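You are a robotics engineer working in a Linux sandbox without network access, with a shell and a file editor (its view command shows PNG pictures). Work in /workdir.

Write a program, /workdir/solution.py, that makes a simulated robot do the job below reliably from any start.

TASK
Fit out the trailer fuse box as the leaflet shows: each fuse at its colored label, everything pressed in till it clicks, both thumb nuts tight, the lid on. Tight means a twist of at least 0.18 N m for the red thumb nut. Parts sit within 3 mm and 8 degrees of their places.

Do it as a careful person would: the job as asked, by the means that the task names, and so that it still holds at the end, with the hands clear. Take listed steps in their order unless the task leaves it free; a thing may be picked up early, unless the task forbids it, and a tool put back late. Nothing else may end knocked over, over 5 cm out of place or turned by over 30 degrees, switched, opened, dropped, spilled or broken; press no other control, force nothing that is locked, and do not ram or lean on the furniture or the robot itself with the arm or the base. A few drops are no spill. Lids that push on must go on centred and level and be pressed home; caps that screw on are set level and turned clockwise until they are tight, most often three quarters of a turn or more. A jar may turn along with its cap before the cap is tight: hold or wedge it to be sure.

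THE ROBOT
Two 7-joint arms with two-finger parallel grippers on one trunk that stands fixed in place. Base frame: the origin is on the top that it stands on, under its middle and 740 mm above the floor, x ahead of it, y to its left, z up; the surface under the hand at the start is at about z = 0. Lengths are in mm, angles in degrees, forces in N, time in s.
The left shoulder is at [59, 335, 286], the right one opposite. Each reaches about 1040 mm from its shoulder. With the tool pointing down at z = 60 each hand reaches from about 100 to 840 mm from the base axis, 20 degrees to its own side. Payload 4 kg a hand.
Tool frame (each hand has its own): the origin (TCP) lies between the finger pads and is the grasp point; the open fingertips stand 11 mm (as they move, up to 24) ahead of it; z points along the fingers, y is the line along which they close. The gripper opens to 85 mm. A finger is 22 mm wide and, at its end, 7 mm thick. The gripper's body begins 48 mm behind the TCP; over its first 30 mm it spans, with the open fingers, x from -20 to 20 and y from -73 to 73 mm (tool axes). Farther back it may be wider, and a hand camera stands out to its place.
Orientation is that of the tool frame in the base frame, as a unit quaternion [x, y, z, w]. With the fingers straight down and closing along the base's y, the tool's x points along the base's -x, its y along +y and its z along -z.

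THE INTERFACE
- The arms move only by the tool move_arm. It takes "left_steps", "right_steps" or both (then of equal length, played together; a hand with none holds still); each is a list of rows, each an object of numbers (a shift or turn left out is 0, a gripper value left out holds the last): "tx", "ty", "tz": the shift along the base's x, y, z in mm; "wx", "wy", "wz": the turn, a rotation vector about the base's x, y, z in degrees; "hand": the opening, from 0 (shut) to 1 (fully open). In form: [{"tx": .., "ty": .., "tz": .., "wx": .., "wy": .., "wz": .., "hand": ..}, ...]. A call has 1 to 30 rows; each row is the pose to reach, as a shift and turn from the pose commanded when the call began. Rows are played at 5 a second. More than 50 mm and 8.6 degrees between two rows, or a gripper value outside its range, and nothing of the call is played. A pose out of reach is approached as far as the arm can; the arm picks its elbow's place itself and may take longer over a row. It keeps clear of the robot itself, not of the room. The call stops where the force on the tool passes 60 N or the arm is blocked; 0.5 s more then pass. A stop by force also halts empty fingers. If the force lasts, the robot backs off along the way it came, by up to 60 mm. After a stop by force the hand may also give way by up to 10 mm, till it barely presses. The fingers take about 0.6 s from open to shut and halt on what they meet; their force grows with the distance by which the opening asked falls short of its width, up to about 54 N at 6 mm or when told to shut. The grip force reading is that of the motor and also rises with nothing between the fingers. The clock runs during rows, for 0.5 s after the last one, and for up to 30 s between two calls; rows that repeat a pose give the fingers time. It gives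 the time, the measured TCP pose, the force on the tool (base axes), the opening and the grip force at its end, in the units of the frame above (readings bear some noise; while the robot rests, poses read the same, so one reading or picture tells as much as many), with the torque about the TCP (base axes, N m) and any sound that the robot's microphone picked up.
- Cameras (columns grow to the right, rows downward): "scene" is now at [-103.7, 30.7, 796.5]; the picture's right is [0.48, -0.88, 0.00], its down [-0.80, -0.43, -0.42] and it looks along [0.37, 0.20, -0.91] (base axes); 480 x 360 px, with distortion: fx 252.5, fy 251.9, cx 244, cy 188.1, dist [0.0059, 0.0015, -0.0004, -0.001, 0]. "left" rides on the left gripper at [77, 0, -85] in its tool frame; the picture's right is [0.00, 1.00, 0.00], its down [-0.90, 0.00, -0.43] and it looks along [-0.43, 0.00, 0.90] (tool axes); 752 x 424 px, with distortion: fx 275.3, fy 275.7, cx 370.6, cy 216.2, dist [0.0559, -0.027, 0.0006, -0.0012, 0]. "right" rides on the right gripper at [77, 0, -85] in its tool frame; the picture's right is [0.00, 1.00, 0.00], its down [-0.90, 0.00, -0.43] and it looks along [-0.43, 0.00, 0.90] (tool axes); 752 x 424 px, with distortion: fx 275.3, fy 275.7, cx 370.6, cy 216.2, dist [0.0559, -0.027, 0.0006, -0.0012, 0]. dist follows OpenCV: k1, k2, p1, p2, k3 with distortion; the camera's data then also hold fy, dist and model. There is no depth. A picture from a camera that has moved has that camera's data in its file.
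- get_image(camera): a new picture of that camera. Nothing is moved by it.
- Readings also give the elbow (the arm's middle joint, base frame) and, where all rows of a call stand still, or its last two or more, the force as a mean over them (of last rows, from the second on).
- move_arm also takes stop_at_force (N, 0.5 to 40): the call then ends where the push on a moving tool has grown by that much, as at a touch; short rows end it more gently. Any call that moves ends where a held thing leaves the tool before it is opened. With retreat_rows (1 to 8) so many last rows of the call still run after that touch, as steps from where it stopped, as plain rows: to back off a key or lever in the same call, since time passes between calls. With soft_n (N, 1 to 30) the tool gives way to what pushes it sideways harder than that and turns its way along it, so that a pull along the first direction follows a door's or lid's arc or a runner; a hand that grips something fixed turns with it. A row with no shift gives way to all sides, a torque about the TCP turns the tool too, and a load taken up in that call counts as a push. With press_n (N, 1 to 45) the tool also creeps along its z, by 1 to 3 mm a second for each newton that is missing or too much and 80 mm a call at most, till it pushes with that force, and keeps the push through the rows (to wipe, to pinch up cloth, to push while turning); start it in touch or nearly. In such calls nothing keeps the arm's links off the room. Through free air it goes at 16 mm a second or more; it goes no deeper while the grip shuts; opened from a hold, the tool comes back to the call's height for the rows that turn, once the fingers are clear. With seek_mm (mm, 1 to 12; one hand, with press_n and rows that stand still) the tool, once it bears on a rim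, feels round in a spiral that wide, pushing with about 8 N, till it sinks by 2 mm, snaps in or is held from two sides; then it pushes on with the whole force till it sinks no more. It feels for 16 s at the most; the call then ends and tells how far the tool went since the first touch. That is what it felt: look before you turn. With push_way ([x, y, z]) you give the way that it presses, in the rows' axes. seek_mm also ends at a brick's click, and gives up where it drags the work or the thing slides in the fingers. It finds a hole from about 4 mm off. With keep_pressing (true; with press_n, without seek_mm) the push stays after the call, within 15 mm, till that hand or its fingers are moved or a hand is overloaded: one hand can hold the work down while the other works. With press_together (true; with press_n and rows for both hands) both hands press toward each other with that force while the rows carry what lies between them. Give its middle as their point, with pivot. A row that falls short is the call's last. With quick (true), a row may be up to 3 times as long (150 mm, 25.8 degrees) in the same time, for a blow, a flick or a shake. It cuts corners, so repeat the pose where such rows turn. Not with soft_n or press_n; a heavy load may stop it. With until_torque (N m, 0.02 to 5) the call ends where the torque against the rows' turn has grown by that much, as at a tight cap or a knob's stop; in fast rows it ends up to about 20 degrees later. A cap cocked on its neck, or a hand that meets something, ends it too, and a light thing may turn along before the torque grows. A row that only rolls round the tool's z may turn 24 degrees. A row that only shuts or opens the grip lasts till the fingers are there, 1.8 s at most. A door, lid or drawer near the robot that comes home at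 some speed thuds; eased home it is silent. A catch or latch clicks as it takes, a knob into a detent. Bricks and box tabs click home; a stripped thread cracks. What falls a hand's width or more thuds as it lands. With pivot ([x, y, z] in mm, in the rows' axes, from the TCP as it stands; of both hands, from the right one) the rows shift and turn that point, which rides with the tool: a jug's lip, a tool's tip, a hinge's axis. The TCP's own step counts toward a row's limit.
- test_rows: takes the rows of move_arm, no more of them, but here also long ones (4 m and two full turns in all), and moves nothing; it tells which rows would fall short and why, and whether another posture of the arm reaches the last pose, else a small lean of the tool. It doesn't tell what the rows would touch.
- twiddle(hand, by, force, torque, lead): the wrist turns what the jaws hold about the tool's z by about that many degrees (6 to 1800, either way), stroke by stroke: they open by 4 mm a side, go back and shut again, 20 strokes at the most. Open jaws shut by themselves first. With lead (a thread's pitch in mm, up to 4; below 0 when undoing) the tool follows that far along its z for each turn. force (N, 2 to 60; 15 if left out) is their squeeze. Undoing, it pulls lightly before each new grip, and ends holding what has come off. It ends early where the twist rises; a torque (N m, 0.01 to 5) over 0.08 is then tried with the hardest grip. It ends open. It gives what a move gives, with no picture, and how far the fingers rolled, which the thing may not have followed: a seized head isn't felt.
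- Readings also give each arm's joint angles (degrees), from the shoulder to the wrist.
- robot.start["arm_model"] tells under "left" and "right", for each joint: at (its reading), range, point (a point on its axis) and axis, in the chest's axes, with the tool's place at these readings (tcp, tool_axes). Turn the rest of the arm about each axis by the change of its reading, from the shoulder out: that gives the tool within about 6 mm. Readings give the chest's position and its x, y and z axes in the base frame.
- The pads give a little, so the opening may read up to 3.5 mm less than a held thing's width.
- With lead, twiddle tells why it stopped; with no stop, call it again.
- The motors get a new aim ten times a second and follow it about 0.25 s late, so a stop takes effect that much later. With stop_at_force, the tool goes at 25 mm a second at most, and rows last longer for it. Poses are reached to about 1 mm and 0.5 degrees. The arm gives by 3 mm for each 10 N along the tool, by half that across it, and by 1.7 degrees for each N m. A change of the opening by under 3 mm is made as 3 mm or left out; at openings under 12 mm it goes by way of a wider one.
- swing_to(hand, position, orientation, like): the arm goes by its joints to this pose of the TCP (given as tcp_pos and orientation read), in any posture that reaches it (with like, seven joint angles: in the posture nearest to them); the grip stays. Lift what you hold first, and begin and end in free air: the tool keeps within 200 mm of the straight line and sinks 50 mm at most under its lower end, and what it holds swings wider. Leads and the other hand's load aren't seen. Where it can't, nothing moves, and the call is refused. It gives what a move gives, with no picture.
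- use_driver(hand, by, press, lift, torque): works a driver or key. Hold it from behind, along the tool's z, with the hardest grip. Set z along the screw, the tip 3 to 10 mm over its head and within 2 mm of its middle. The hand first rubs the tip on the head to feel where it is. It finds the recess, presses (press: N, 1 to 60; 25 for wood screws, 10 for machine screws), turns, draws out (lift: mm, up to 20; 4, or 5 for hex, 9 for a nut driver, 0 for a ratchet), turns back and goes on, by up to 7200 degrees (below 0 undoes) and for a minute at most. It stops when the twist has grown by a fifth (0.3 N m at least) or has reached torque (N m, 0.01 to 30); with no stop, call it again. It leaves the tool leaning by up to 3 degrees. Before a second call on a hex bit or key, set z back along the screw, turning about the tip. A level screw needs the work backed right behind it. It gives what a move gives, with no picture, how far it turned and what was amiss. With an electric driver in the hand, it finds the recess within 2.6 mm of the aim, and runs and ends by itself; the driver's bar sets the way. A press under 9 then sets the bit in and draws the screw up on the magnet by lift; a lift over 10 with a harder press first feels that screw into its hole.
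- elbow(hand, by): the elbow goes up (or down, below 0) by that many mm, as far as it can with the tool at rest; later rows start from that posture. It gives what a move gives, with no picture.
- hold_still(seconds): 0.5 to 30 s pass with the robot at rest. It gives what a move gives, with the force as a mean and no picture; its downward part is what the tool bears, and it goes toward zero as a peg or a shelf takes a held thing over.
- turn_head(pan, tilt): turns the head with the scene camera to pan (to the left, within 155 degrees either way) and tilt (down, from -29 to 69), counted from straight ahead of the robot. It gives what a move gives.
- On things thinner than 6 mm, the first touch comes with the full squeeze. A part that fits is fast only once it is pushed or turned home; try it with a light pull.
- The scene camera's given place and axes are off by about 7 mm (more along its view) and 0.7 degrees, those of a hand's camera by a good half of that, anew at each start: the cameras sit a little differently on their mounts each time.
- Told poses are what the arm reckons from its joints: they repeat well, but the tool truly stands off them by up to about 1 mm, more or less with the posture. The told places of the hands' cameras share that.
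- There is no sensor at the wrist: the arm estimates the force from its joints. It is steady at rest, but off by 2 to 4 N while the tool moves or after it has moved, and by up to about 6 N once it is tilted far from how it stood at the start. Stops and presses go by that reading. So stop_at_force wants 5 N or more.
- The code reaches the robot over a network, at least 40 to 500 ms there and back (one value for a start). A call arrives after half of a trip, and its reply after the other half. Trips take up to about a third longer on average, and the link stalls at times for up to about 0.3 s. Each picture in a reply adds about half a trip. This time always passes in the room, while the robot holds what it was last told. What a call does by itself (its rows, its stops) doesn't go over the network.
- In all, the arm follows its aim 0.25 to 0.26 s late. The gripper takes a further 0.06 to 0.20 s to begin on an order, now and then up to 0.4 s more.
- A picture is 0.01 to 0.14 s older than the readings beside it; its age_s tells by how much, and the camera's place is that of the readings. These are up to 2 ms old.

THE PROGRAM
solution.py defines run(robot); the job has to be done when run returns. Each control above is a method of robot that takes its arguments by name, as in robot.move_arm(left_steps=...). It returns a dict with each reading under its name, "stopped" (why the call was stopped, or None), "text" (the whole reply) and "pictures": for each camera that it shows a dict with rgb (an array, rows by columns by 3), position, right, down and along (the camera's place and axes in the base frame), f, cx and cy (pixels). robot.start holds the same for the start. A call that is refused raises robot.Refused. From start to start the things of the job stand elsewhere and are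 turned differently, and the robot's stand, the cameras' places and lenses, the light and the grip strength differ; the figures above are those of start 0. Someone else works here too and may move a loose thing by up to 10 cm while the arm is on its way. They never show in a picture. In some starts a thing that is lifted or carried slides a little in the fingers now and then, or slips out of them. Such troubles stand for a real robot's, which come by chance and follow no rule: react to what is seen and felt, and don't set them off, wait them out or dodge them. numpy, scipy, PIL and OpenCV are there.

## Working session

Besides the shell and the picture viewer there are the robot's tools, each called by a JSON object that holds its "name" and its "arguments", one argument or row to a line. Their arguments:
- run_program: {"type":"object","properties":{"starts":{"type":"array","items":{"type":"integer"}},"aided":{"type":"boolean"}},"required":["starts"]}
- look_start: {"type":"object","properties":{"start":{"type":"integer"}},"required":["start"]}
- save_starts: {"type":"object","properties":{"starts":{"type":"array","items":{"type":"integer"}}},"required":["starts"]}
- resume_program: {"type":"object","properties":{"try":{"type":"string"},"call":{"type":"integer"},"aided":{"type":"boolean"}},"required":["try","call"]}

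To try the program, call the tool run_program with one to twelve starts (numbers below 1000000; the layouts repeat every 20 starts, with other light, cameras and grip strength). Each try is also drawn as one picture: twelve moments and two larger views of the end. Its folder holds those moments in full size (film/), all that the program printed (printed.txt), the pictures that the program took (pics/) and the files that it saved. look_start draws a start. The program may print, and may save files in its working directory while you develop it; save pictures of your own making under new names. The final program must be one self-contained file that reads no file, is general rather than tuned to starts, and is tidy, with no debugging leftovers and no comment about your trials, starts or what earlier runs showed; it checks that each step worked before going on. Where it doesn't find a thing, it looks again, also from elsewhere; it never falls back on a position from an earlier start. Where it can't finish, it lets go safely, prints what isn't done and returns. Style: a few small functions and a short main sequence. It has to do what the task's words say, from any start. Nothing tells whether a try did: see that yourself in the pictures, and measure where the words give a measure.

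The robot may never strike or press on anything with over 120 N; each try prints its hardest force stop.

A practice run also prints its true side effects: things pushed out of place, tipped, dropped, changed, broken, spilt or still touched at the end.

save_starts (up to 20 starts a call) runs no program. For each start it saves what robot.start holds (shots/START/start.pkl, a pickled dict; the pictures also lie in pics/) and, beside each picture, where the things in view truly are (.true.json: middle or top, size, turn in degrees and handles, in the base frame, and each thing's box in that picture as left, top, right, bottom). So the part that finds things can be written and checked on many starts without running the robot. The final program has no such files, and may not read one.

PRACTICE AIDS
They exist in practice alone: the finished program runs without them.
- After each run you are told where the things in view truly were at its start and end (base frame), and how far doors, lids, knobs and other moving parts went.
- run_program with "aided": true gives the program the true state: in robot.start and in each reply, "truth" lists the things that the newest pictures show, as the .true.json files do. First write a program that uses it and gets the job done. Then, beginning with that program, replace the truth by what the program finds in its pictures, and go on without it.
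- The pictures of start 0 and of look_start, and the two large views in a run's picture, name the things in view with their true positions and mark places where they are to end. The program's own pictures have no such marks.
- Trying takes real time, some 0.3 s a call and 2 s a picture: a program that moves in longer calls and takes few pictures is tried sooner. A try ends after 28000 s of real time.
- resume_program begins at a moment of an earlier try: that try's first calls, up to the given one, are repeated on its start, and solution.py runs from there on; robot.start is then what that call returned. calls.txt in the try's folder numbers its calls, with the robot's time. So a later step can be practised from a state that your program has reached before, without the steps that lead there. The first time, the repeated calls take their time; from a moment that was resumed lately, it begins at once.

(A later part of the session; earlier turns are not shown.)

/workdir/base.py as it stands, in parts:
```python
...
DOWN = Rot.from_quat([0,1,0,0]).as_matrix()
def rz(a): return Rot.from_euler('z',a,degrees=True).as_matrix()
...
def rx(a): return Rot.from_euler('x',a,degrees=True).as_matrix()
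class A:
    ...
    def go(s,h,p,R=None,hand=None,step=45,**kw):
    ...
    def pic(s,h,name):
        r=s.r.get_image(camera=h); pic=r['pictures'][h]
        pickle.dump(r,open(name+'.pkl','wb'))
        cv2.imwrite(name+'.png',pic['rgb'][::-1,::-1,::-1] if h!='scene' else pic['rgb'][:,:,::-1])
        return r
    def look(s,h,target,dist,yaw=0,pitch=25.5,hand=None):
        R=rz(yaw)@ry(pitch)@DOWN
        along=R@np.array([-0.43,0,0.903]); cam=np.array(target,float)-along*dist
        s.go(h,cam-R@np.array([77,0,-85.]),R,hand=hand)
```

{"name": "run_program", "arguments": {
  "starts": [0],
  "aided": true
}}

```text
start 0: the program ran to its end; ended at 40 s after 31 calls; force stops 0; side effects: none; picture: runs/003_start0/film.png
truly, at the start (base frame, mm): main fuse middle [207.0, -10.0, 29.0], turned 0.0 degrees; green blade fuse middle [260.0, -116.0, 27.0], turned -90.0 degrees; yellow blade fuse middle [305.0, -70.0, 27.0], turned -90.0 degrees; circuit breaker middle [305.0, -162.0, 32.0], turned -90.0 degrees; orange blade fuse middle [347.0, 69.0, 5.0], turned 92.0 degrees; blue blade fuse middle [410.0, -9.0, 5.0], turned 178.0 degrees; red blade fuse middle [260.0, -24.0, 27.0], turned -90.0 degrees; orange blade fuse middle [305.0, 22.0, 27.0], turned -90.0 degrees; yellow blade fuse middle [260.0, -70.0, 27.0], turned -90.0 degrees; green blade fuse middle [305.0, -116.0, 27.0], turned -90.0 degrees; circuit breaker middle [260.0, -162.0, 32.0], turned -90.0 degrees; plug-in relay middle [385.0, -240.0, 14.0], turned -127.0 degrees; turn signal flasher middle [423.0, -130.0, 14.0], turned -4.0 degrees; plug-in relay middle [417.0, -69.0, 14.0], turned -15.0 degrees; plug-in relay middle [398.0, 166.0, 14.0], turned -31.0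 degrees; red thumb nut middle [207.0, -100.0, 32.0], turned -90.0 degrees
truly, at the end (base frame, mm): main fuse middle [207.0, -10.0, 29.0], turned 0.0 degrees; green blade fuse middle [260.0, -116.0, 27.0], turned -90.0 degrees; yellow blade fuse middle [305.0, -70.0, 27.0], turned -90.0 degrees; circuit breaker middle [305.0, -162.0, 32.0], turned -90.0 degrees; orange blade fuse middle [347.0, 69.0, 5.0], turned 92.0 degrees; blue blade fuse middle [410.0, -9.0, 5.0], turned 178.0 degrees; red blade fuse middle [260.0, -24.0, 27.0], turned -90.0 degrees; orange blade fuse middle [305.0, 22.0, 27.0], turned -90.0 degrees; yellow blade fuse middle [260.0, -70.0, 27.0], turned -90.0 degrees; green blade fuse middle [305.0, -116.0, 27.0], turned -90.0 degrees; circuit breaker middle [260.0, -162.0, 32.0], turned -90.0 degrees; plug-in relay middle [385.0, -240.0, 14.0], turned -127.0 degrees; turn signal flasher middle [423.0, -130.0, 14.0], turned -4.0 degrees; plug-in relay middle [417.0, -69.0, 14.0], turned -15.0 degrees; plug-in relay middle [398.0, 166.0, 14.0], turned -31.0 degrees; red thumb nut middle [207.0, -100.0, 32.0], turned -90.0 degrees
'right_force', 'right_moment', 'right_gripper_width', 'right_grasp_force', 'right_joint angles', 'right_elbow', "right joints allow a turn about the tool's z of", 'chest position', 'chest axes', 'head pan, tilt', 'truth', 'pictures'])
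taken
[{'name': 'main fuse', 'centre': [207.0, -10.0, 29.0], 'size': [22.0, 82.0, 13.0], 'yaw': 0.0, 'tilt': 0, 'foot_top_z': [22.0, 35.0]}, {'name': 'green blade fuse', 'centre': [260.0, -116.0, 27.0], 'size': [29.0, 9.0, 33.0], 'yaw': -90.0, 'tilt': 0, 'foot_top_z': [10.0, 43.0]}, {'name': 'yellow blade fuse', 'centre': [305.0, -70.0, 27.0], 'size': [29.0, 9.0, 33.0], 'yaw': -90.0, 'tilt': 0, 'foot_top_z': [10.0, 43.0]}, {'name': 'circuit breaker', 'centre': [305.0, -162.0, 32.0], 'size': [29.0, 9.0, 43.0], 'yaw': -90.0, 'tilt': 0, 'foot_top_z': [10.0, 53.0]}, {'name': 'orange blade fuse', 'centre': [347.0, 69.0, 5.0], 'size': [29.0, 9.0, 33.0], 'yaw': 92.0, 'tilt': 90, 'foot_top_z': [0.0, 9.0]}, {'name': 'blue blade fuse', 'centre': [410.0, -9.0, 5.0], 'size': [29.0, 9.0, 33.0], 'yaw': 178.0, 'tilt': 90, 'foot_top_z': [0.0, 9.0]}, {'name': 'red blade fuse', 'centre': [260.0, -24.0, 27.0], 'size': [29.0, 9.0, 33.0], 'yaw': -90.0, 'tilt': 0, 'foot_top_z': [10.0, 43.0]}, {'name': 'orange blade fuse', 'centre': [305.0, 22.0, 27.0], 'size': [29.0, 9.0, 33.0], 'yaw': -90.0, 'tilt': 0, 'foot_top_z': [10.0, 43.0]}, {'name': 'yellow blade fuse', 'centre': [260.0, -70.0, 27.0], 'size': [29.0, 9.0, 33.0], 'yaw': -90.0, 'tilt': 0, 'foot_top_z': [10.0, 43.0]}, {'name': 'green blade fuse', 'centre': [305.0, -116.0, 27.0], 'size': [29.0, 9.0, 33.0], 'yaw': -90.0, 'tilt': 0, 'foot_top_z': [10.0, 43.0]}, {'name': 'circuit breaker', 'centre': [260.0, -162.0, 32.0], 'size': [29.0, 9.0, 43.0], 'yaw': -90.0, 'tilt': 0, 'foot_top_z': [10.0, 53.0]}, {'name': 'plug-in relay', 'centre': [385.0, -240.0, 14.0], 'size': [28.0, 31.0, 39.0], 'yaw': -127.0, 'tilt': 90, 'foot_top_z': [0.0, 28.0]}, {'name': 'turn signal flasher', 'centre': [423.0, -130.0, 14.0], 'size': [28.0, 31.0, 43.0], 'yaw': -4.0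, 'tilt': 91, 'foot_top_z': [0.0, 28.0]}, {'name': 'plug-in relay', 'centre': [417.0, -69.0, 14.0], 'size': [28.0, 31.0, 39.0], 'yaw': -15.0, 'tilt': 90, 'foot_top_z': [0.0, 28.0]}, {'name': 'plug-in relay', 'centre': [398.0, 166.0, 14.0], 'size': [28.0, 31.0, 39.0], 'yaw': -31.0, 'tilt': 90, 'foot_top_z': [0.0, 28.0]}, {'name': 'red thumb nut', 'centre': [207.0, -100.0, 32.0], 'size': [27.0, 27.0, 19.0], 'yaw': -90.0, 'tilt': 0, 'foot_top_z': [22.0, 41.0]}]
```

```bash
cd /workdir; ls runs/003_start0 runs/003_start0/*/ | head -90; head -c 2500 runs/003_start0/printed.txt; cat runs/003_start0/calls.txt | cut -c1-200 | head
```

```text
runs/003_start0:
box0.pkl
box0.png
box1.pkl
box1.png
box2.pkl
box2.png
box3.pkl
box3.png
calls.txt
film
film.png
leaf0.pkl
leaf0.png
leaf1.pkl
leaf1.png
leaf2.pkl
leaf2.png
leaf3.pkl
leaf3.png
leaf4.pkl
leaf4.png
lid.pkl
lid.png
parts.pkl
parts.png
pics
printed.txt
rack0.pkl
rack0.png
rack1.pkl
rack1.png
rack2.pkl
rack2.png
solution.py

runs/003_start0/film/:
00_0s.png
01_7s.png
02_7s.png
03_13s.png
04_19s.png
05_19s.png
06_25s.png
07_25s.png
08_32s.png
09_39s.png
10_39s.png
11_40s.png

runs/003_start0/pics/:
000_left.json
000_left.png
000_right.json
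000_right.png
000_scene.json
000_scene.png
004_left.json
004_left.png
007_left.json
007_left.png
009_left.json
009_left.png
012_left.json
012_left.png
014_left.json
014_left.png
017_left.json
017_left.png
019_left.json
019_left.png
021_left.json
021_left.png
024_left.json
024_left.png
026_left.json
026_left.png
028_left.json
028_left.png
031_left.json
031_left.png
033_left.json
033_left.png
037_left.json
037_left.png
clock: 1.3
left_tcp_pos: [434.3, 151.1, 346.2]
left_orientation: [0.0, 1.0, 0.0, 0.0]
left_force: [-0.1, 0.2, 0.1]
left_moment: [-0.07, -0.02, -0.03]
left_gripper_width: 85.0
left_grasp_force: 0.0
left_joint angles: [-7.4, 19.9, -47.3, 81.6, 14.5, 84.7, 140.5]
left_elbow: [197.0, 355.0, 682.9]
right_tcp_pos: [419.8, -350.0, 320.2]
right_orientation: [0.0, 1.0, 0.001, 0.003]
right_force: [0.4, 1.6, -0.2]
right_moment: [-0.4, -0.02, 0.06]
right_gripper_width: 85.0
right_grasp_force: 0.1
right_joint angles: [-60.4, 32.1, -90.8, 94.6, 32.2, 86.2, 147.2]
right_elbow: [158.0, -525.0, 645.9]
right joints allow a turn about the tool's z of: [350.0, -60.0]
chest position: [0.1, -0.1, 285.6]
chest axes: [[1.0, 0.0, 0.0], [0.0, 1.0, 0.0], [0.0, 0.0, 1.0]]
head pan, tilt: [28.6, 65.0]
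dict_keys(['stopped', 'text', 'clock', 'left_tcp_pos', 'left_orientation', 'left_force', 'left_moment', 'left_gripper_width', 'left_grasp_force', 'left_joint angles', 'left_elbow', 'right_tcp_pos', 'right_orientation', 'right_force', 'right_moment', 'right_gripper_width', 'right_grasp_force', 'right_joint angles', 'right_elbow', "right joints allow a turn about the tool's z of", 'chest position', 'chest axes', 'head pan, tilt', 'truth', 'pictures'])
taken
[{'name': 'main fuse', 'centre': [207.0, -10.0, 29.0], 'size': [22.0, 82.0, 13.0], 'yaw': 0.0, 'tilt': 0, 'foot_top_z': [22.0, 35.0]}, {'name': 'green blade fuse', 'centre': [260.0, -116.0, 27.0], 'size': [29.0, 9.0, 33.0], 'yaw': -90.0, 'tilt': 0, 'foot_top_z': [10.0, 43.0]}, {'name': 'yellow blade fuse', 'centre': [305.0, -70.0, 27.0], 'size': [29.0, 9.0, 33.0], 'yaw': -90.0, 'tilt': 0, 'foot_top_z': [10.0, 43.0]}, {'name': 'circuit breaker', 'centre': [305.0, -162.0, 32.0], 'size': [29.0, 9.0, 43.0], 'yaw': -90.0, 'tilt': 0, 'foot_top_z': [10.0, 53.0]}, {'name': 'orange blade fuse', 'centre': [347.0, 69.0, 5.0], 'size': [29.0, 9.0, 33.0], 'yaw': 92.0, 'tilt': 90, 'foot_top_z': [0.0, 9.0]}, {'name': 'blue blade fuse', 'centre': [410.0, -9.0, 5.0], 'size': [29.0, 9.0, 33.0], 'yaw': 178.0, 'tilt': 90, 'foot_top_z': [0.0, 9.0]}, {'name': 'red blade fuse', 'centre': [260.0, -24.0, 27.0], 'size': [29.0, 9.0, 33.0], 'yaw': -90.0, 'tilt': 0, 'foot_top_z': [10.0, 43.0]}, {'name': 'orange blade fuse', 'centre': [305.0, 22.0, 27.0], 'size': [29.0, 9.0, 33.0], 'yaw': -90.0, 'tilt': 0, 'foot_top_z': [10.0, 43.0]}, {'name': 'yellow blade fuse', 'centre': [260.0, -70.0, 27.0], 'size': [29.0, 9.0, 33.0], 'yaw': -90.0, 'tilt': 0, 'foot_top_z': [10.0,1 1.3 s move_arm
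2 2.7 s move_arm
3 4.6 s move_arm
4 4.8 s get_image
5 7.1 s move_arm
6 7.4 s get_image
7 10.4 s move_arm
8 10.7 s get_image
9 13.2 s move_arm
10 13.4 s get_image
```

```bash
cd /workdir; cat > tmp/mont.py <<'E'
import sys,cv2,numpy as np
out=sys.argv[1]; cols=int(sys.argv[2]); sc=float(sys.argv[3])
ims=[cv2.imread(f) for f in sys.argv[4:]]
H=max(i.shape[0] for i in ims); W=max(i.shape[1] for i in ims)
ims=[cv2.copyMakeBorder(i,0,H-i.shape[0],0,W-i.shape[1],0) for i in ims]
ims=[cv2.resize(i,None,fx=sc,fy=sc,interpolation=cv2.INTER_CUBIC if sc>1 else cv2.INTER_AREA) for i in ims]
while len(ims)%cols: ims.append(np.zeros_like(ims[0]))
cv2.imwrite(out,np.vstack([np.hstack(ims[i:i+cols]) for i in range(0,len(ims),cols)]))
E
R=runs/003_start0; python3 tmp/mont.py tmp/a.png 2 1.25 $R/leaf[1-4].png;  python3 tmp/mont.py tmp/b.png 2 1.25 $R/box[0-3].png; python3 tmp/mont.py tmp/c.png 2 1.25 $R/rack?.png $R/parts.png; python3 tmp/mont.py tmp/d.png 2 1.25 $R/leaf0.png $R/lid.png
```

```text
(no output)
```

View /workdir/tmp/a.png

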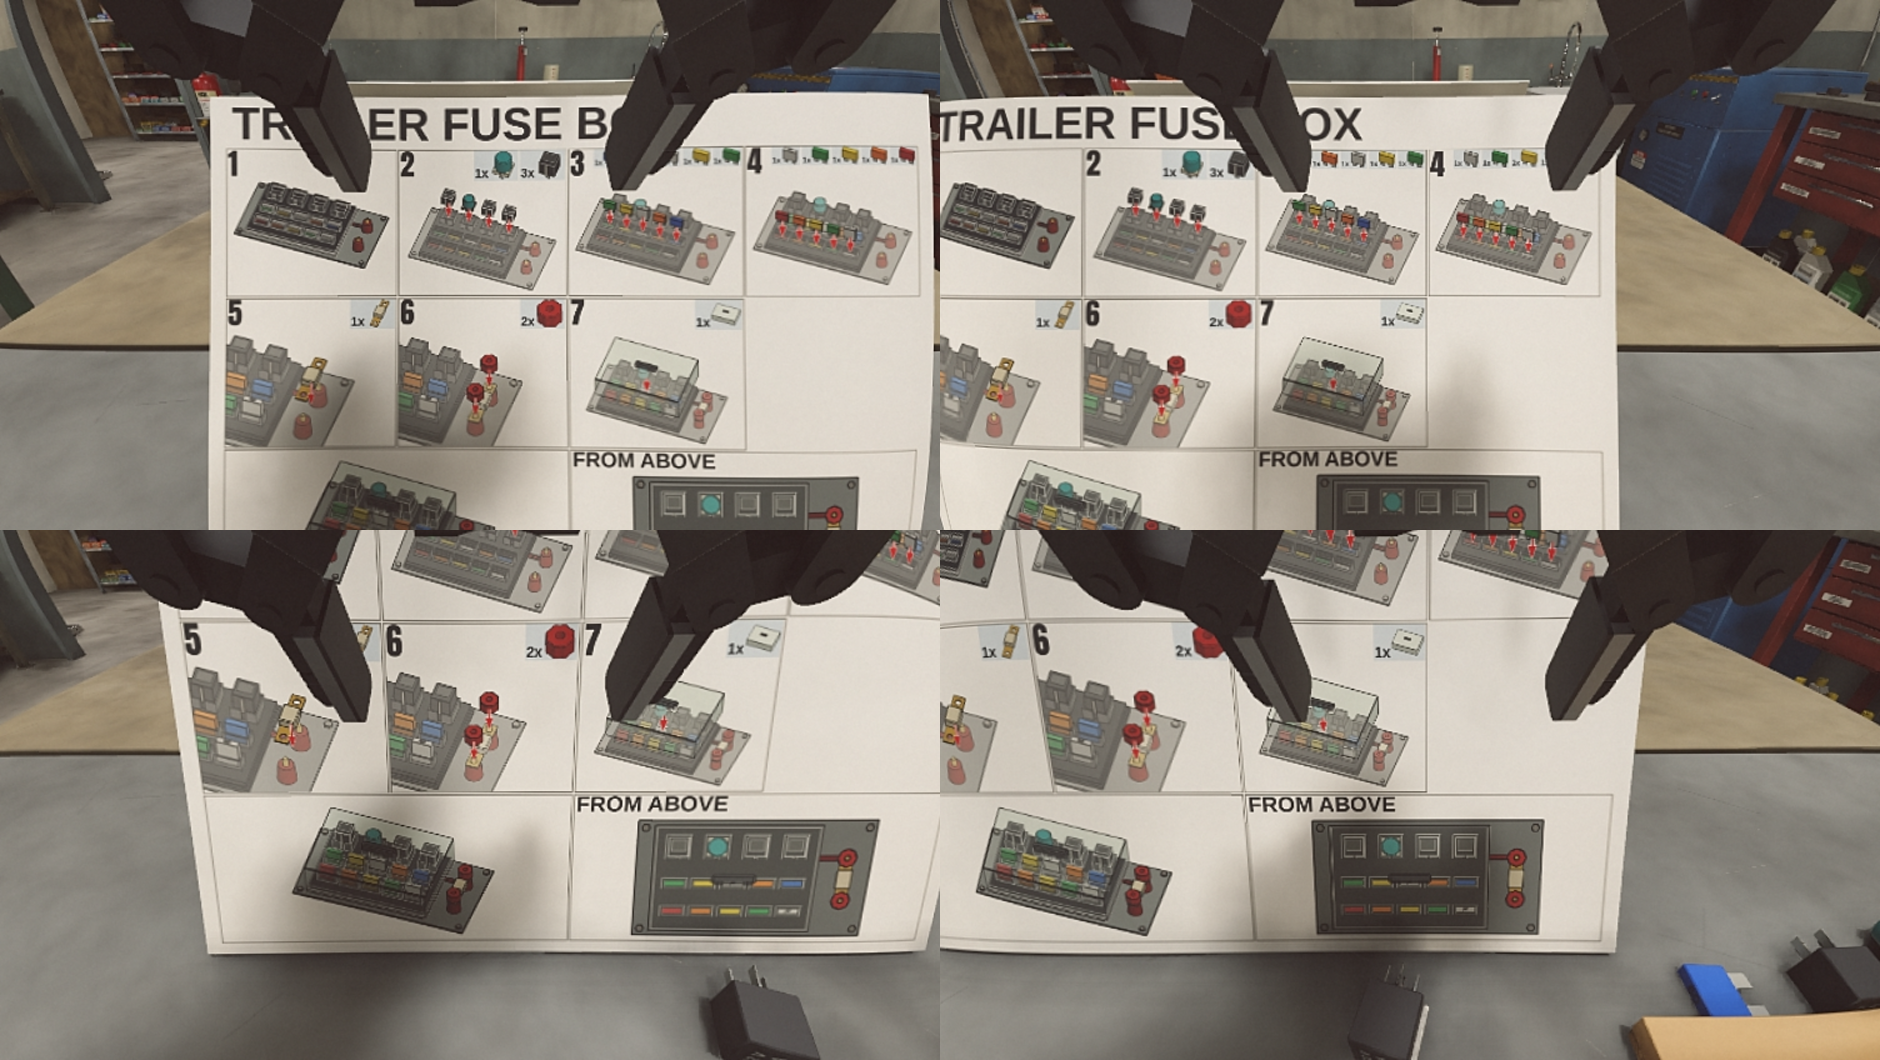

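View /workdir/tmp/b.png

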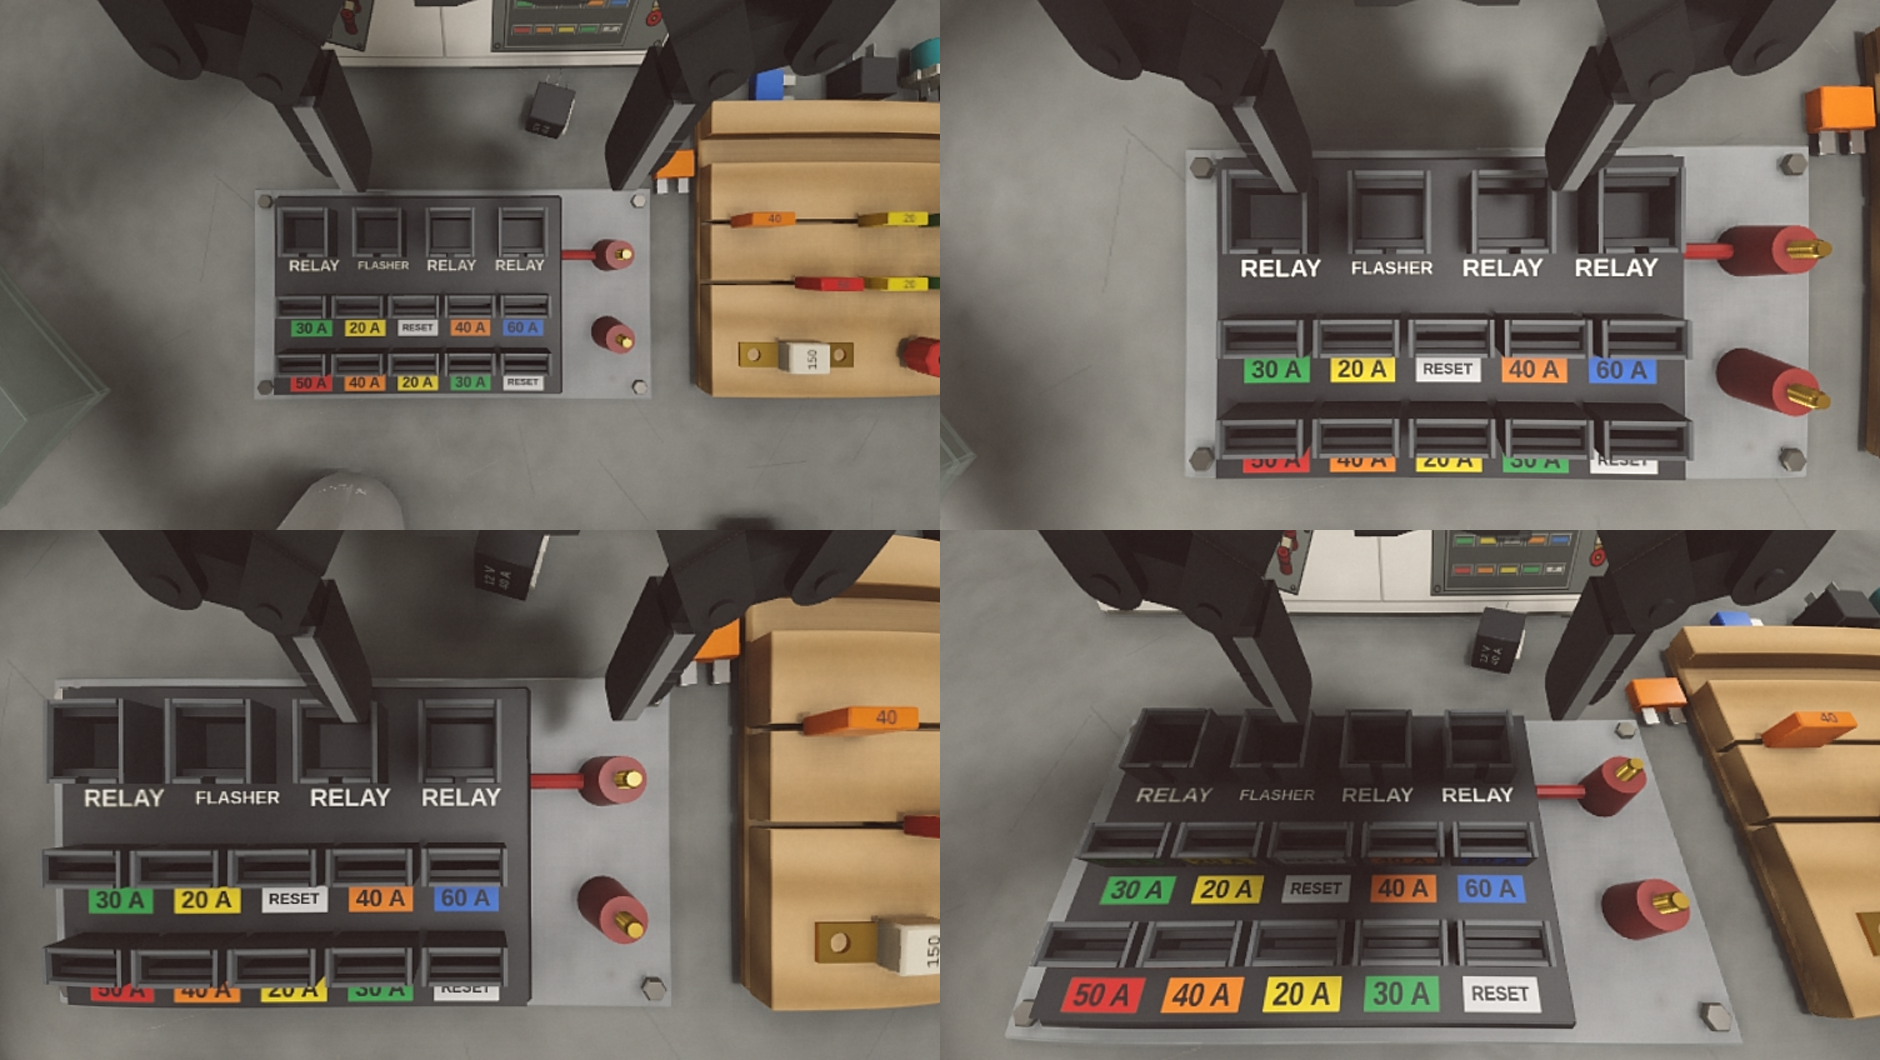

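View /workdir/tmp/c.png

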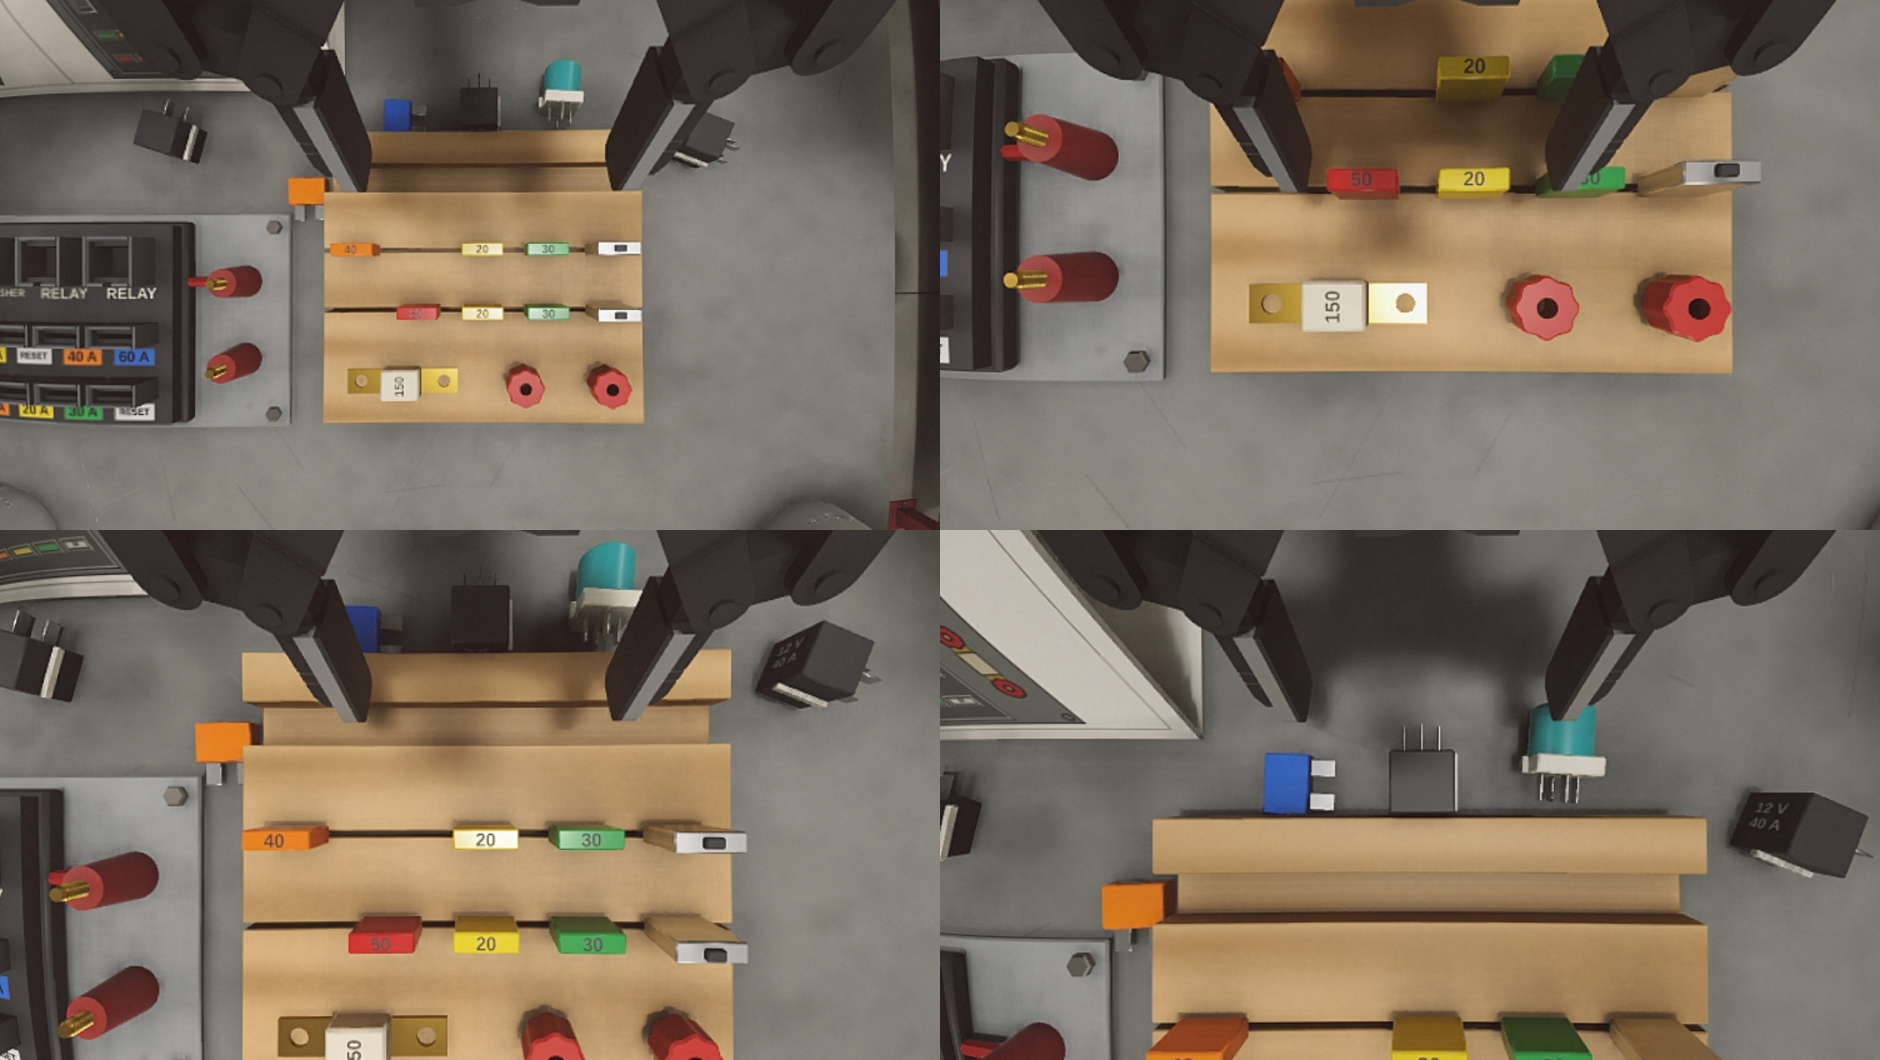

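View /workdir/tmp/d.png

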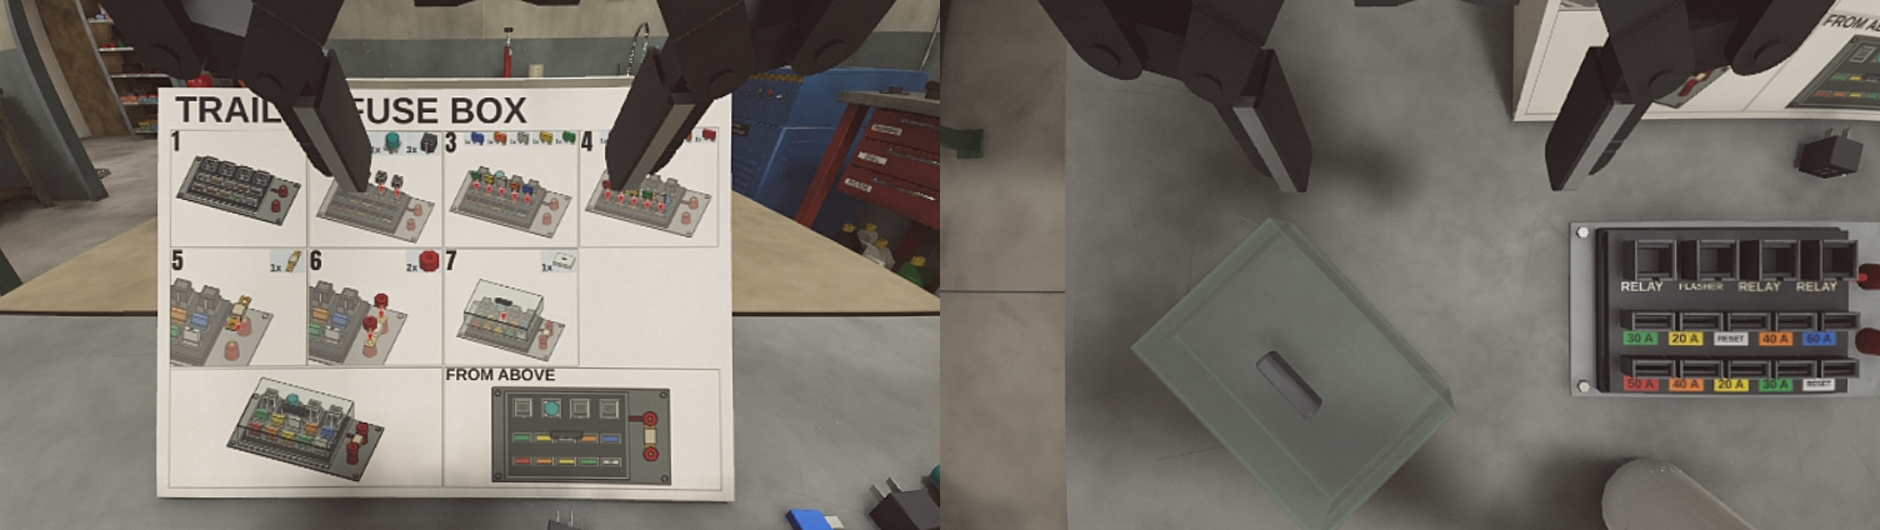

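```bash
cd /workdir
cat > explore.py <<'E'
def run(robot):
    import time
    a=A(robot)
    a.go('right',[420,-350,320])
    a.go('left',[300,200,330])
    k=0
    for yaw in [30,0,-45,-90,-135,-180,-225,-270]:
        a.look('left',[280,230,20],230 if yaw%90 else 190,yaw,0); r=a.pic('left','box%d'%k); k+=1
        print(yaw,r['left_joint angles'])
    for i,(t,yaw) in enumerate([([320,180,30],-270),([250,180,30],-180),([320,180,30],-90),([250,140,30],-90),([320,280,30],0),([250,280,30],0),([250,120,30],0)]):
        a.look('left',t,165,yaw,0); a.pic('left','near%d'%i)
    a.go('left',[300,200,200])
    a.look('left',[300,220,30],200,0,-40); a.pic('left','low0')
    a.go('left',[300,200,250],DOWN)
    a.look('left',[300,220,30],260,-90,-40); a.pic('left','low1')
    a.go('left',[300,400,300],DOWN)
    k=0
    for yaw in [30,0,-45,-90,-135,-180,-225,-270]:
        a.look('right',[300,-70,20],230 if yaw%90 else 190,yaw,0); r=a.pic('right','rack%d'%k); k+=1
        print(yaw,r['right_joint angles'])
    for i,(t,yaw) in enumerate([([385,-240,14],-270),([423,-130,14],-270),([423,-130,14],-180),([385,-240,14],-180),([385,-240,14],-90),([417,-69,14],-90),([385,-240,14],0)]):
        a.look('right',t,160,yaw,0); a.pic('right','part%d'%i)
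    a.go('right',[300,-200,250],DOWN)
    print(robot.test_rows(right_steps=[dict(tx=0,ty=400,tz=0),dict(ty=400,tz=-190),dict(ty=400,tz=-190,wz=90),dict(ty=900)]))
    print(robot.test_rows(right_steps=[dict(wz=-170),dict(wz=-300),dict(tx=-300,wz=-300)]))
    a.go('left',[300,100,250],DOWN)
    a.look('right',[300,100,310],260,90-360*0,-60+0) if False else None
    a.go('right',[300,-150,250],DOWN)
    a.go('right',[300,-150,250],rx(60)@DOWN)
    a.go('right',[300,-90,280],rx(70)@rz(-90)@DOWN)
    for i,hand in enumerate([1,0.35,0]):
        a.go('left',[300,100,250],rz(-90)@DOWN,hand=hand); a.pic('right','grip%d'%i); a.pic('left','self%d'%i)
    a.go('left',[300,100,250],DOWN,hand=0.35); a.pic('right','grip3')
    a.pic('scene','scene')
E
cat base.py explore.py > solution.py
```

```text
(no output)
```

{"name": "run_program", "arguments": {
  "starts": [0]
}}

```text
start 0: the program crashed; ended at 5 s after 4 calls; force stops 0; side effects: none; picture: runs/004_start0/film.png
truly, at the start (base frame, mm): main fuse middle [207.0, -10.0, 29.0], turned 0.0 degrees; green blade fuse middle [260.0, -116.0, 27.0], turned -90.0 degrees; yellow blade fuse middle [305.0, -70.0, 27.0], turned -90.0 degrees; circuit breaker middle [305.0, -162.0, 32.0], turned -90.0 degrees; orange blade fuse middle [347.0, 69.0, 5.0], turned 92.0 degrees; blue blade fuse middle [410.0, -9.0, 5.0], turned 178.0 degrees; red blade fuse middle [260.0, -24.0, 27.0], turned -90.0 degrees; orange blade fuse middle [305.0, 22.0, 27.0], turned -90.0 degrees; yellow blade fuse middle [260.0, -70.0, 27.0], turned -90.0 degrees; green blade fuse middle [305.0, -116.0, 27.0], turned -90.0 degrees; circuit breaker middle [260.0, -162.0, 32.0], turned -90.0 degrees; plug-in relay middle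 [385.0, -240.0, 14.0], turned -127.0 degrees; turn signal flasher middle [423.0, -130.0, 14.0], turned -4.0 degrees; plug-in relay middle [417.0, -69.0, 14.0], turned -15.0 degrees; plug-in relay middle [398.0, 166.0, 14.0], turned -31.0 degrees; red thumb nut middle [207.0, -100.0, 32.0], turned -90.0 degrees
truly, at the end (base frame, mm): main fuse middle [207.0, -10.0, 29.0], turned 0.0 degrees; green blade fuse middle [260.0, -116.0, 27.0], turned -90.0 degrees; yellow blade fuse middle [305.0, -70.0, 27.0], turned -90.0 degrees; circuit breaker middle [305.0, -162.0, 32.0], turned -90.0 degrees; orange blade fuse middle [347.0, 69.0, 5.0], turned 92.0 degrees; blue blade fuse middle [410.0, -9.0, 5.0], turned 178.0 degrees; red blade fuse middle [260.0, -24.0, 27.0], turned -90.0 degrees; orange blade fuse middle [305.0, 22.0, 27.0], turned -90.0 degrees; yellow blade fuse middle [260.0, -70.0, 27.0], turned -90.0 degrees; green blade fuse middle [305.0, -116.0, 27.0], turned -90.0 degrees; circuit breaker middle [260.0, -162.0, 32.0], turned -90.0 degrees; plug-in relay middle [385.0, -240.0, 14.0], turned -127.0 degrees; turn signal flasher middle [423.0, -130.0, 14.0], turned -4.0 degrees; plug-in relay middle [417.0, -69.0, 14.0], turned -15.0 degrees; plug-in relay middle [398.0, 166.0, 14.0], turned -31.0 degrees; red thumb nut middle [207.0, -100.0, 32.0], turned -90.0 degrees
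Traceback (most recent call last):
  File "solution.py", line 49, in run
    print(yaw,r['left_joint angles'])
              ~^^^^^^^^^^^^^^^^^^^^^
KeyError: 'left_joint angles'
```

```bash
cd /workdir; R=$(ls -d runs/* | tail -1); echo $R; cat $R/printed.txt | cut -c1-900
```

```text
runs/004_start0
Traceback (most recent call last):
  File "solution.py", line 49, in run
    print(yaw,r['left_joint angles'])
              ~^^^^^^^^^^^^^^^^^^^^^
KeyError: 'left_joint angles'
```

```bash
cd /workdir; sed -i "s/print(yaw,r\[/print(yaw,a.last[/" explore.py; sed -i "s/pickle.dump(r,open/r=dict(s.last,**r); pickle.dump(r,open/" base.py; cat base.py explore.py > solution.py
```

```text
(no output)
```

{"name": "run_program", "arguments": {
  "starts": [0],
  "aided": true
}}

```text
start 0: the program ran to its end; ended at 110 s after 88 calls; force stops 0; side effects: none; picture: runs/005_start0/film.png
truly, at the start (base frame, mm): main fuse middle [207.0, -10.0, 29.0], turned 0.0 degrees; green blade fuse middle [260.0, -116.0, 27.0], turned -90.0 degrees; yellow blade fuse middle [305.0, -70.0, 27.0], turned -90.0 degrees; circuit breaker middle [305.0, -162.0, 32.0], turned -90.0 degrees; orange blade fuse middle [347.0, 69.0, 5.0], turned 92.0 degrees; blue blade fuse middle [410.0, -9.0, 5.0], turned 178.0 degrees; red blade fuse middle [260.0, -24.0, 27.0], turned -90.0 degrees; orange blade fuse middle [305.0, 22.0, 27.0], turned -90.0 degrees; yellow blade fuse middle [260.0, -70.0, 27.0], turned -90.0 degrees; green blade fuse middle [305.0, -116.0, 27.0], turned -90.0 degrees; circuit breaker middle [260.0, -162.0, 32.0], turned -90.0 degrees; plug-in relay middle [385.0, -240.0, 14.0], turned -127.0 degrees; turn signal flasher middle [423.0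, -130.0, 14.0], turned -4.0 degrees; plug-in relay middle [417.0, -69.0, 14.0], turned -15.0 degrees; plug-in relay middle [398.0, 166.0, 14.0], turned -31.0 degrees; red thumb nut middle [207.0, -100.0, 32.0], turned -90.0 degrees
truly, at the end (base frame, mm): main fuse middle [207.0, -10.0, 29.0], turned 0.0 degrees; green blade fuse middle [260.0, -116.0, 27.0], turned -90.0 degrees; yellow blade fuse middle [305.0, -70.0, 27.0], turned -90.0 degrees; circuit breaker middle [305.0, -162.0, 32.0], turned -90.0 degrees; orange blade fuse middle [347.0, 69.0, 5.0], turned 92.0 degrees; blue blade fuse middle [410.0, -9.0, 5.0], turned 178.0 degrees; red blade fuse middle [260.0, -24.0, 27.0], turned -90.0 degrees; orange blade fuse middle [305.0, 22.0, 27.0], turned -90.0 degrees; yellow blade fuse middle [260.0, -70.0, 27.0], turned -90.0 degrees; green blade fuse middle [305.0, -116.0, 27.0], turned -90.0 degrees; circuit breaker middle [260.0, -162.0, 32.0], turned -90.0 degrees; plug-in relay middle [385.0, -240.0, 14.0], turned -127.0 degrees; turn signal flasher middle [423.0, -130.0, 14.0], turned -4.0 degrees; plug-in relay middle [417.0, -69.0, 14.0], turned -15.0 degrees; plug-in relay middle [398.0, 166.0, 14.0], turned -31.0 degrees; red thumb nut middle [207.0, -100.0, 32.0], turned -90.0 degrees
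r posture of the arm reaches the last pose)", 'right hand would fall short': "row 3 (row 3: the arm would meet the robot's body; short by 99.0 mm and 0.0 degrees; another posture of the arm reaches the last pose)", 'truth': [{'name': 'main fuse', 'centre': [207.0, -10.0, 29.0], 'size': [22.0, 82.0, 13.0], 'yaw': 0.0, 'tilt': 0, 'foot_top_z': [22.0, 35.0]}, {'name': 'green blade fuse', 'centre': [260.0, -116.0, 27.0], 'size': [29.0, 9.0, 33.0], 'yaw': -90.0, 'tilt': 0, 'foot_top_z': [10.0, 43.0]}, {'name': 'yellow blade fuse', 'centre': [305.0, -70.0, 27.0], 'size': [29.0, 9.0, 33.0], 'yaw': -90.0, 'tilt': 0, 'foot_top_z': [10.0, 43.0]}, {'name': 'circuit breaker', 'centre': [305.0, -162.0, 32.0], 'size': [29.0, 9.0, 43.0], 'yaw': -90.0, 'tilt': 0, 'foot_top_z': [10.0, 53.0]}, {'name': 'orange blade fuse', 'centre': [347.0, 69.0, 5.0], 'size': [29.0, 9.0, 33.0], 'yaw': 92.0, 'tilt': 90, 'foot_top_z': [0.0, 9.0]}, {'name': 'blue blade fuse', 'centre': [410.0, -9.0, 5.0], 'size': [29.0, 9.0, 33.0], 'yaw': 178.0, 'tilt': 90, 'foot_top_z': [0.0, 9.0]}, {'name': 'red blade fuse', 'centre': [260.0, -24.0, 27.0], 'size': [29.0, 9.0, 33.0], 'yaw': -90.0, 'tilt': 0, 'foot_top_z': [10.0, 43.0]}, {'name': 'orange blade fuse', 'centre': [305.0, 22.0, 27.0], 'size': [29.0, 9.0, 33.0], 'yaw': -90.0, 'tilt': 0, 'foot_top_z': [10.0, 43.0]}, {'name': 'yellow blade fuse', 'centre': [260.0, -70.0, 27.0], 'size': [29.0, 9.0, 33.0], 'yaw': -90.0, 'tilt': 0, 'foot_top_z': [10.0, 43.0]}, {'name': 'green blade fuse', 'centre': [305.0, -116.0, 27.0], 'size': [29.0, 9.0, 33.0], 'yaw': -90.0, 'tilt': 0, 'foot_top_z': [10.0, 43.0]}, {'name': 'circuit breaker', 'centre': [260.0, -162.0, 32.0], 'size': [29.0, 9.0, 43.0], 'yaw': -90.0, 'tilt': 0, 'foot_top_z': [10.0, 53.0]}, {'name': 'plug-in relay', 'centre':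 [385.0, -240.0, 14.0], 'size': [28.0, 31.0, 39.0], 'yaw': -127.0, 'tilt': 90, 'foot_top_z': [0.0, 28.0]}, {'name': 'turn signal flasher', 'centre': [423.0, -130.0, 14.0], 'size': [28.0, 31.0, 43.0], 'yaw': -4.0, 'tilt': 91, 'foot_top_z': [0.0, 28.0]}, {'name': 'plug-in relay', 'centre': [417.0, -69.0, 14.0], 'size': [28.0, 31.0, 39.0], 'yaw': -15.0, 'tilt': 90, 'foot_top_z': [0.0, 28.0]}, {'name': 'plug-in relay', 'centre': [398.0, 166.0, 14.0], 'size': [28.0, 31.0, 39.0], 'yaw': -31.0, 'tilt': 90, 'foot_top_z': [0.0, 28.0]}, {'name': 'red thumb nut', 'centre': [207.0, -100.0, 32.0], 'size': [27.0, 27.0, 19.0], 'yaw': -90.0, 'tilt': 0, 'foot_top_z': [22.0, 41.0]}], 'pictures': {}}
```

```bash
cd /workdir; R=$(ls -d runs/* | tail -1); echo $R; cat $R/printed.txt | cut -c1-900
```

```text
runs/005_start0
30 [-4.6, 8.1, -36.3, 136.7, 7.7, 36.9, 112.2]
0 [-7.2, 17.2, -37.9, 138.8, 21.1, 29.1, 132.2]
-45 [-38.5, 15.5, -70.4, 137.3, 23.3, 39.5, 175.3]
-90 [-32.5, 46.3, -86.8, 137.9, 59.0, 57.2, 175.2]
STOP None [295.48563851 245.48563851 142.69      ] [290.  241.8 132.4]
-135 [-15.8, 89.8, -131.0, 135.0, 58.2, 117.4, 175.5]
STOP None [284.7  230.   106.57] [289.1 241.4 132.7]
-180 [-15.5, 89.6, -130.9, 135.1, 58.1, 117.3, 175.6]
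STOP None [295.48563851 214.51436149 142.69      ] [288.4 241.  132.5]
-225 [-15.3, 89.6, -131.0, 135.2, 58.0, 117.3, 175.8]
STOP None [280.   225.3  106.57] [287.1 240.4 132.6]
-270 [-14.9, 89.1, -130.8, 135.6, 57.9, 117.1, 175.5]
STOP None [320.    186.05   93.995] [286.3 240.  132.4]
STOP None [243.95  180.     93.995] [284.6 239.2 131.5]
STOP None [231.65510453 220.          97.44876027] [269.7 208.6 155.5]
STOP stopped in row 12 (left hand): the arm was blocked (upper arm on something outside); the commanded pose is now the measured one [300.         342.9350748  122.36912787] [303.8 331.3 142.2]
30 [-0.3, 36.3, -70.5, 119.8, 42.8, 55.1, 116.0]
0 [8.4, 36.4, -56.3, 119.5, 42.4, 47.1, 89.1]
-45 [15.3, 27.6, -48.1, 116.2, 27.8, 48.0, 55.5]
-90 [24.0, 28.2, -31.8, 118.7, 23.2, 39.3, 19.1]
-135 [30.6, 23.4, -21.4, 113.3, 11.6, 45.2, -13.8]
-180 [40.4, 24.6, -8.0, 119.6, 5.6, 36.3, -52.5]
-225 [46.3, 19.2, 3.7, 118.0, -2.0, 42.6, -86.2]
-270 [57.5, 23.6, 14.5, 121.5, -9.9, 36.1, -126.3]
{'stopped': None, 'text': 'right hand would fall short: row 4 (row 4: the arm would meet the other arm; short by 439.0 mm and 73.0 degrees; no clear posture reaches the last pose from here)', 'right hand would fall short': 'row 4 (row 4: the arm would meet the other arm; short by 439.0 mm and 73.0 degrees; no clear posture reaches the last pose from here)', 'truth': [{'name': 'main fuse', 'centre': [207.0, -10.0, 29.0], 'size': [22.0, 82.0, 13.0], 'yaw': 0.0, 'tilt': 0, 'foot_top_z': [22.0, 35.0]}, {'name': 'green blade fuse', 'centre': [260.0, -116.0, 27.0], 'size': [29.0, 9.0, 33.0], 'yaw': -90.0, 'tilt': 0, 'foot_top_z': [10.0, 43.0]}, {'name': 'yellow blade fuse', 'centre': [305.0, -70.0, 27.0], 'size': [29.0, 9.0, 33.0], 'yaw': -90.0, 'tilt': 0, 'foot_top_z': [10.0, 43.0]}, {'name':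 'circuit breaker', 'centre': [305.0, -162.0, 32.0], 'size': [29.0, 9.0, 43.0], 'yaw': -90.0, 'tilt': 
{'stopped': None, 'text': "right hand would fall short: row 3 (row 3: the arm would meet the robot's body; short by 99.0 mm and 0.0 degrees; another posture of the arm reaches the last pose)", 'right hand would fall short': "row 3 (row 3: the arm would meet the robot's body; short by 99.0 mm and 0.0 degrees; another posture of the arm reaches the last pose)", 'truth': [{'name': 'main fuse', 'centre': [207.0, -10.0, 29.0], 'size': [22.0, 82.0, 13.0], 'yaw': 0.0, 'tilt': 0, 'foot_top_z': [22.0, 35.0]}, {'name': 'green blade fuse', 'centre': [260.0, -116.0, 27.0], 'size': [29.0, 9.0, 33.0], 'yaw': -90.0, 'tilt': 0, 'foot_top_z': [10.0, 43.0]}, {'name': 'yellow blade fuse', 'centre': [305.0, -70.0, 27.0], 'size': [29.0, 9.0, 33.0], 'yaw': -90.0, 'tilt': 0, 'foot_top_z': [10.0, 43.0]}, {'name': 'circuit breaker', 'centre': [305.0, -162.0, 32.0], 'size': [29.0, 9.0, 43.0], 'yaw': -90.0, 'tilt'
```

```bash
cd /workdir; R=runs/005_start0; python3 tmp/mont.py tmp/a.png 2 1.25 $R/part[0-5].png;  python3 tmp/mont.py tmp/b.png 2 1 $R/grip[0-3].png $R/self[12].png
```

```text
(no output)
```

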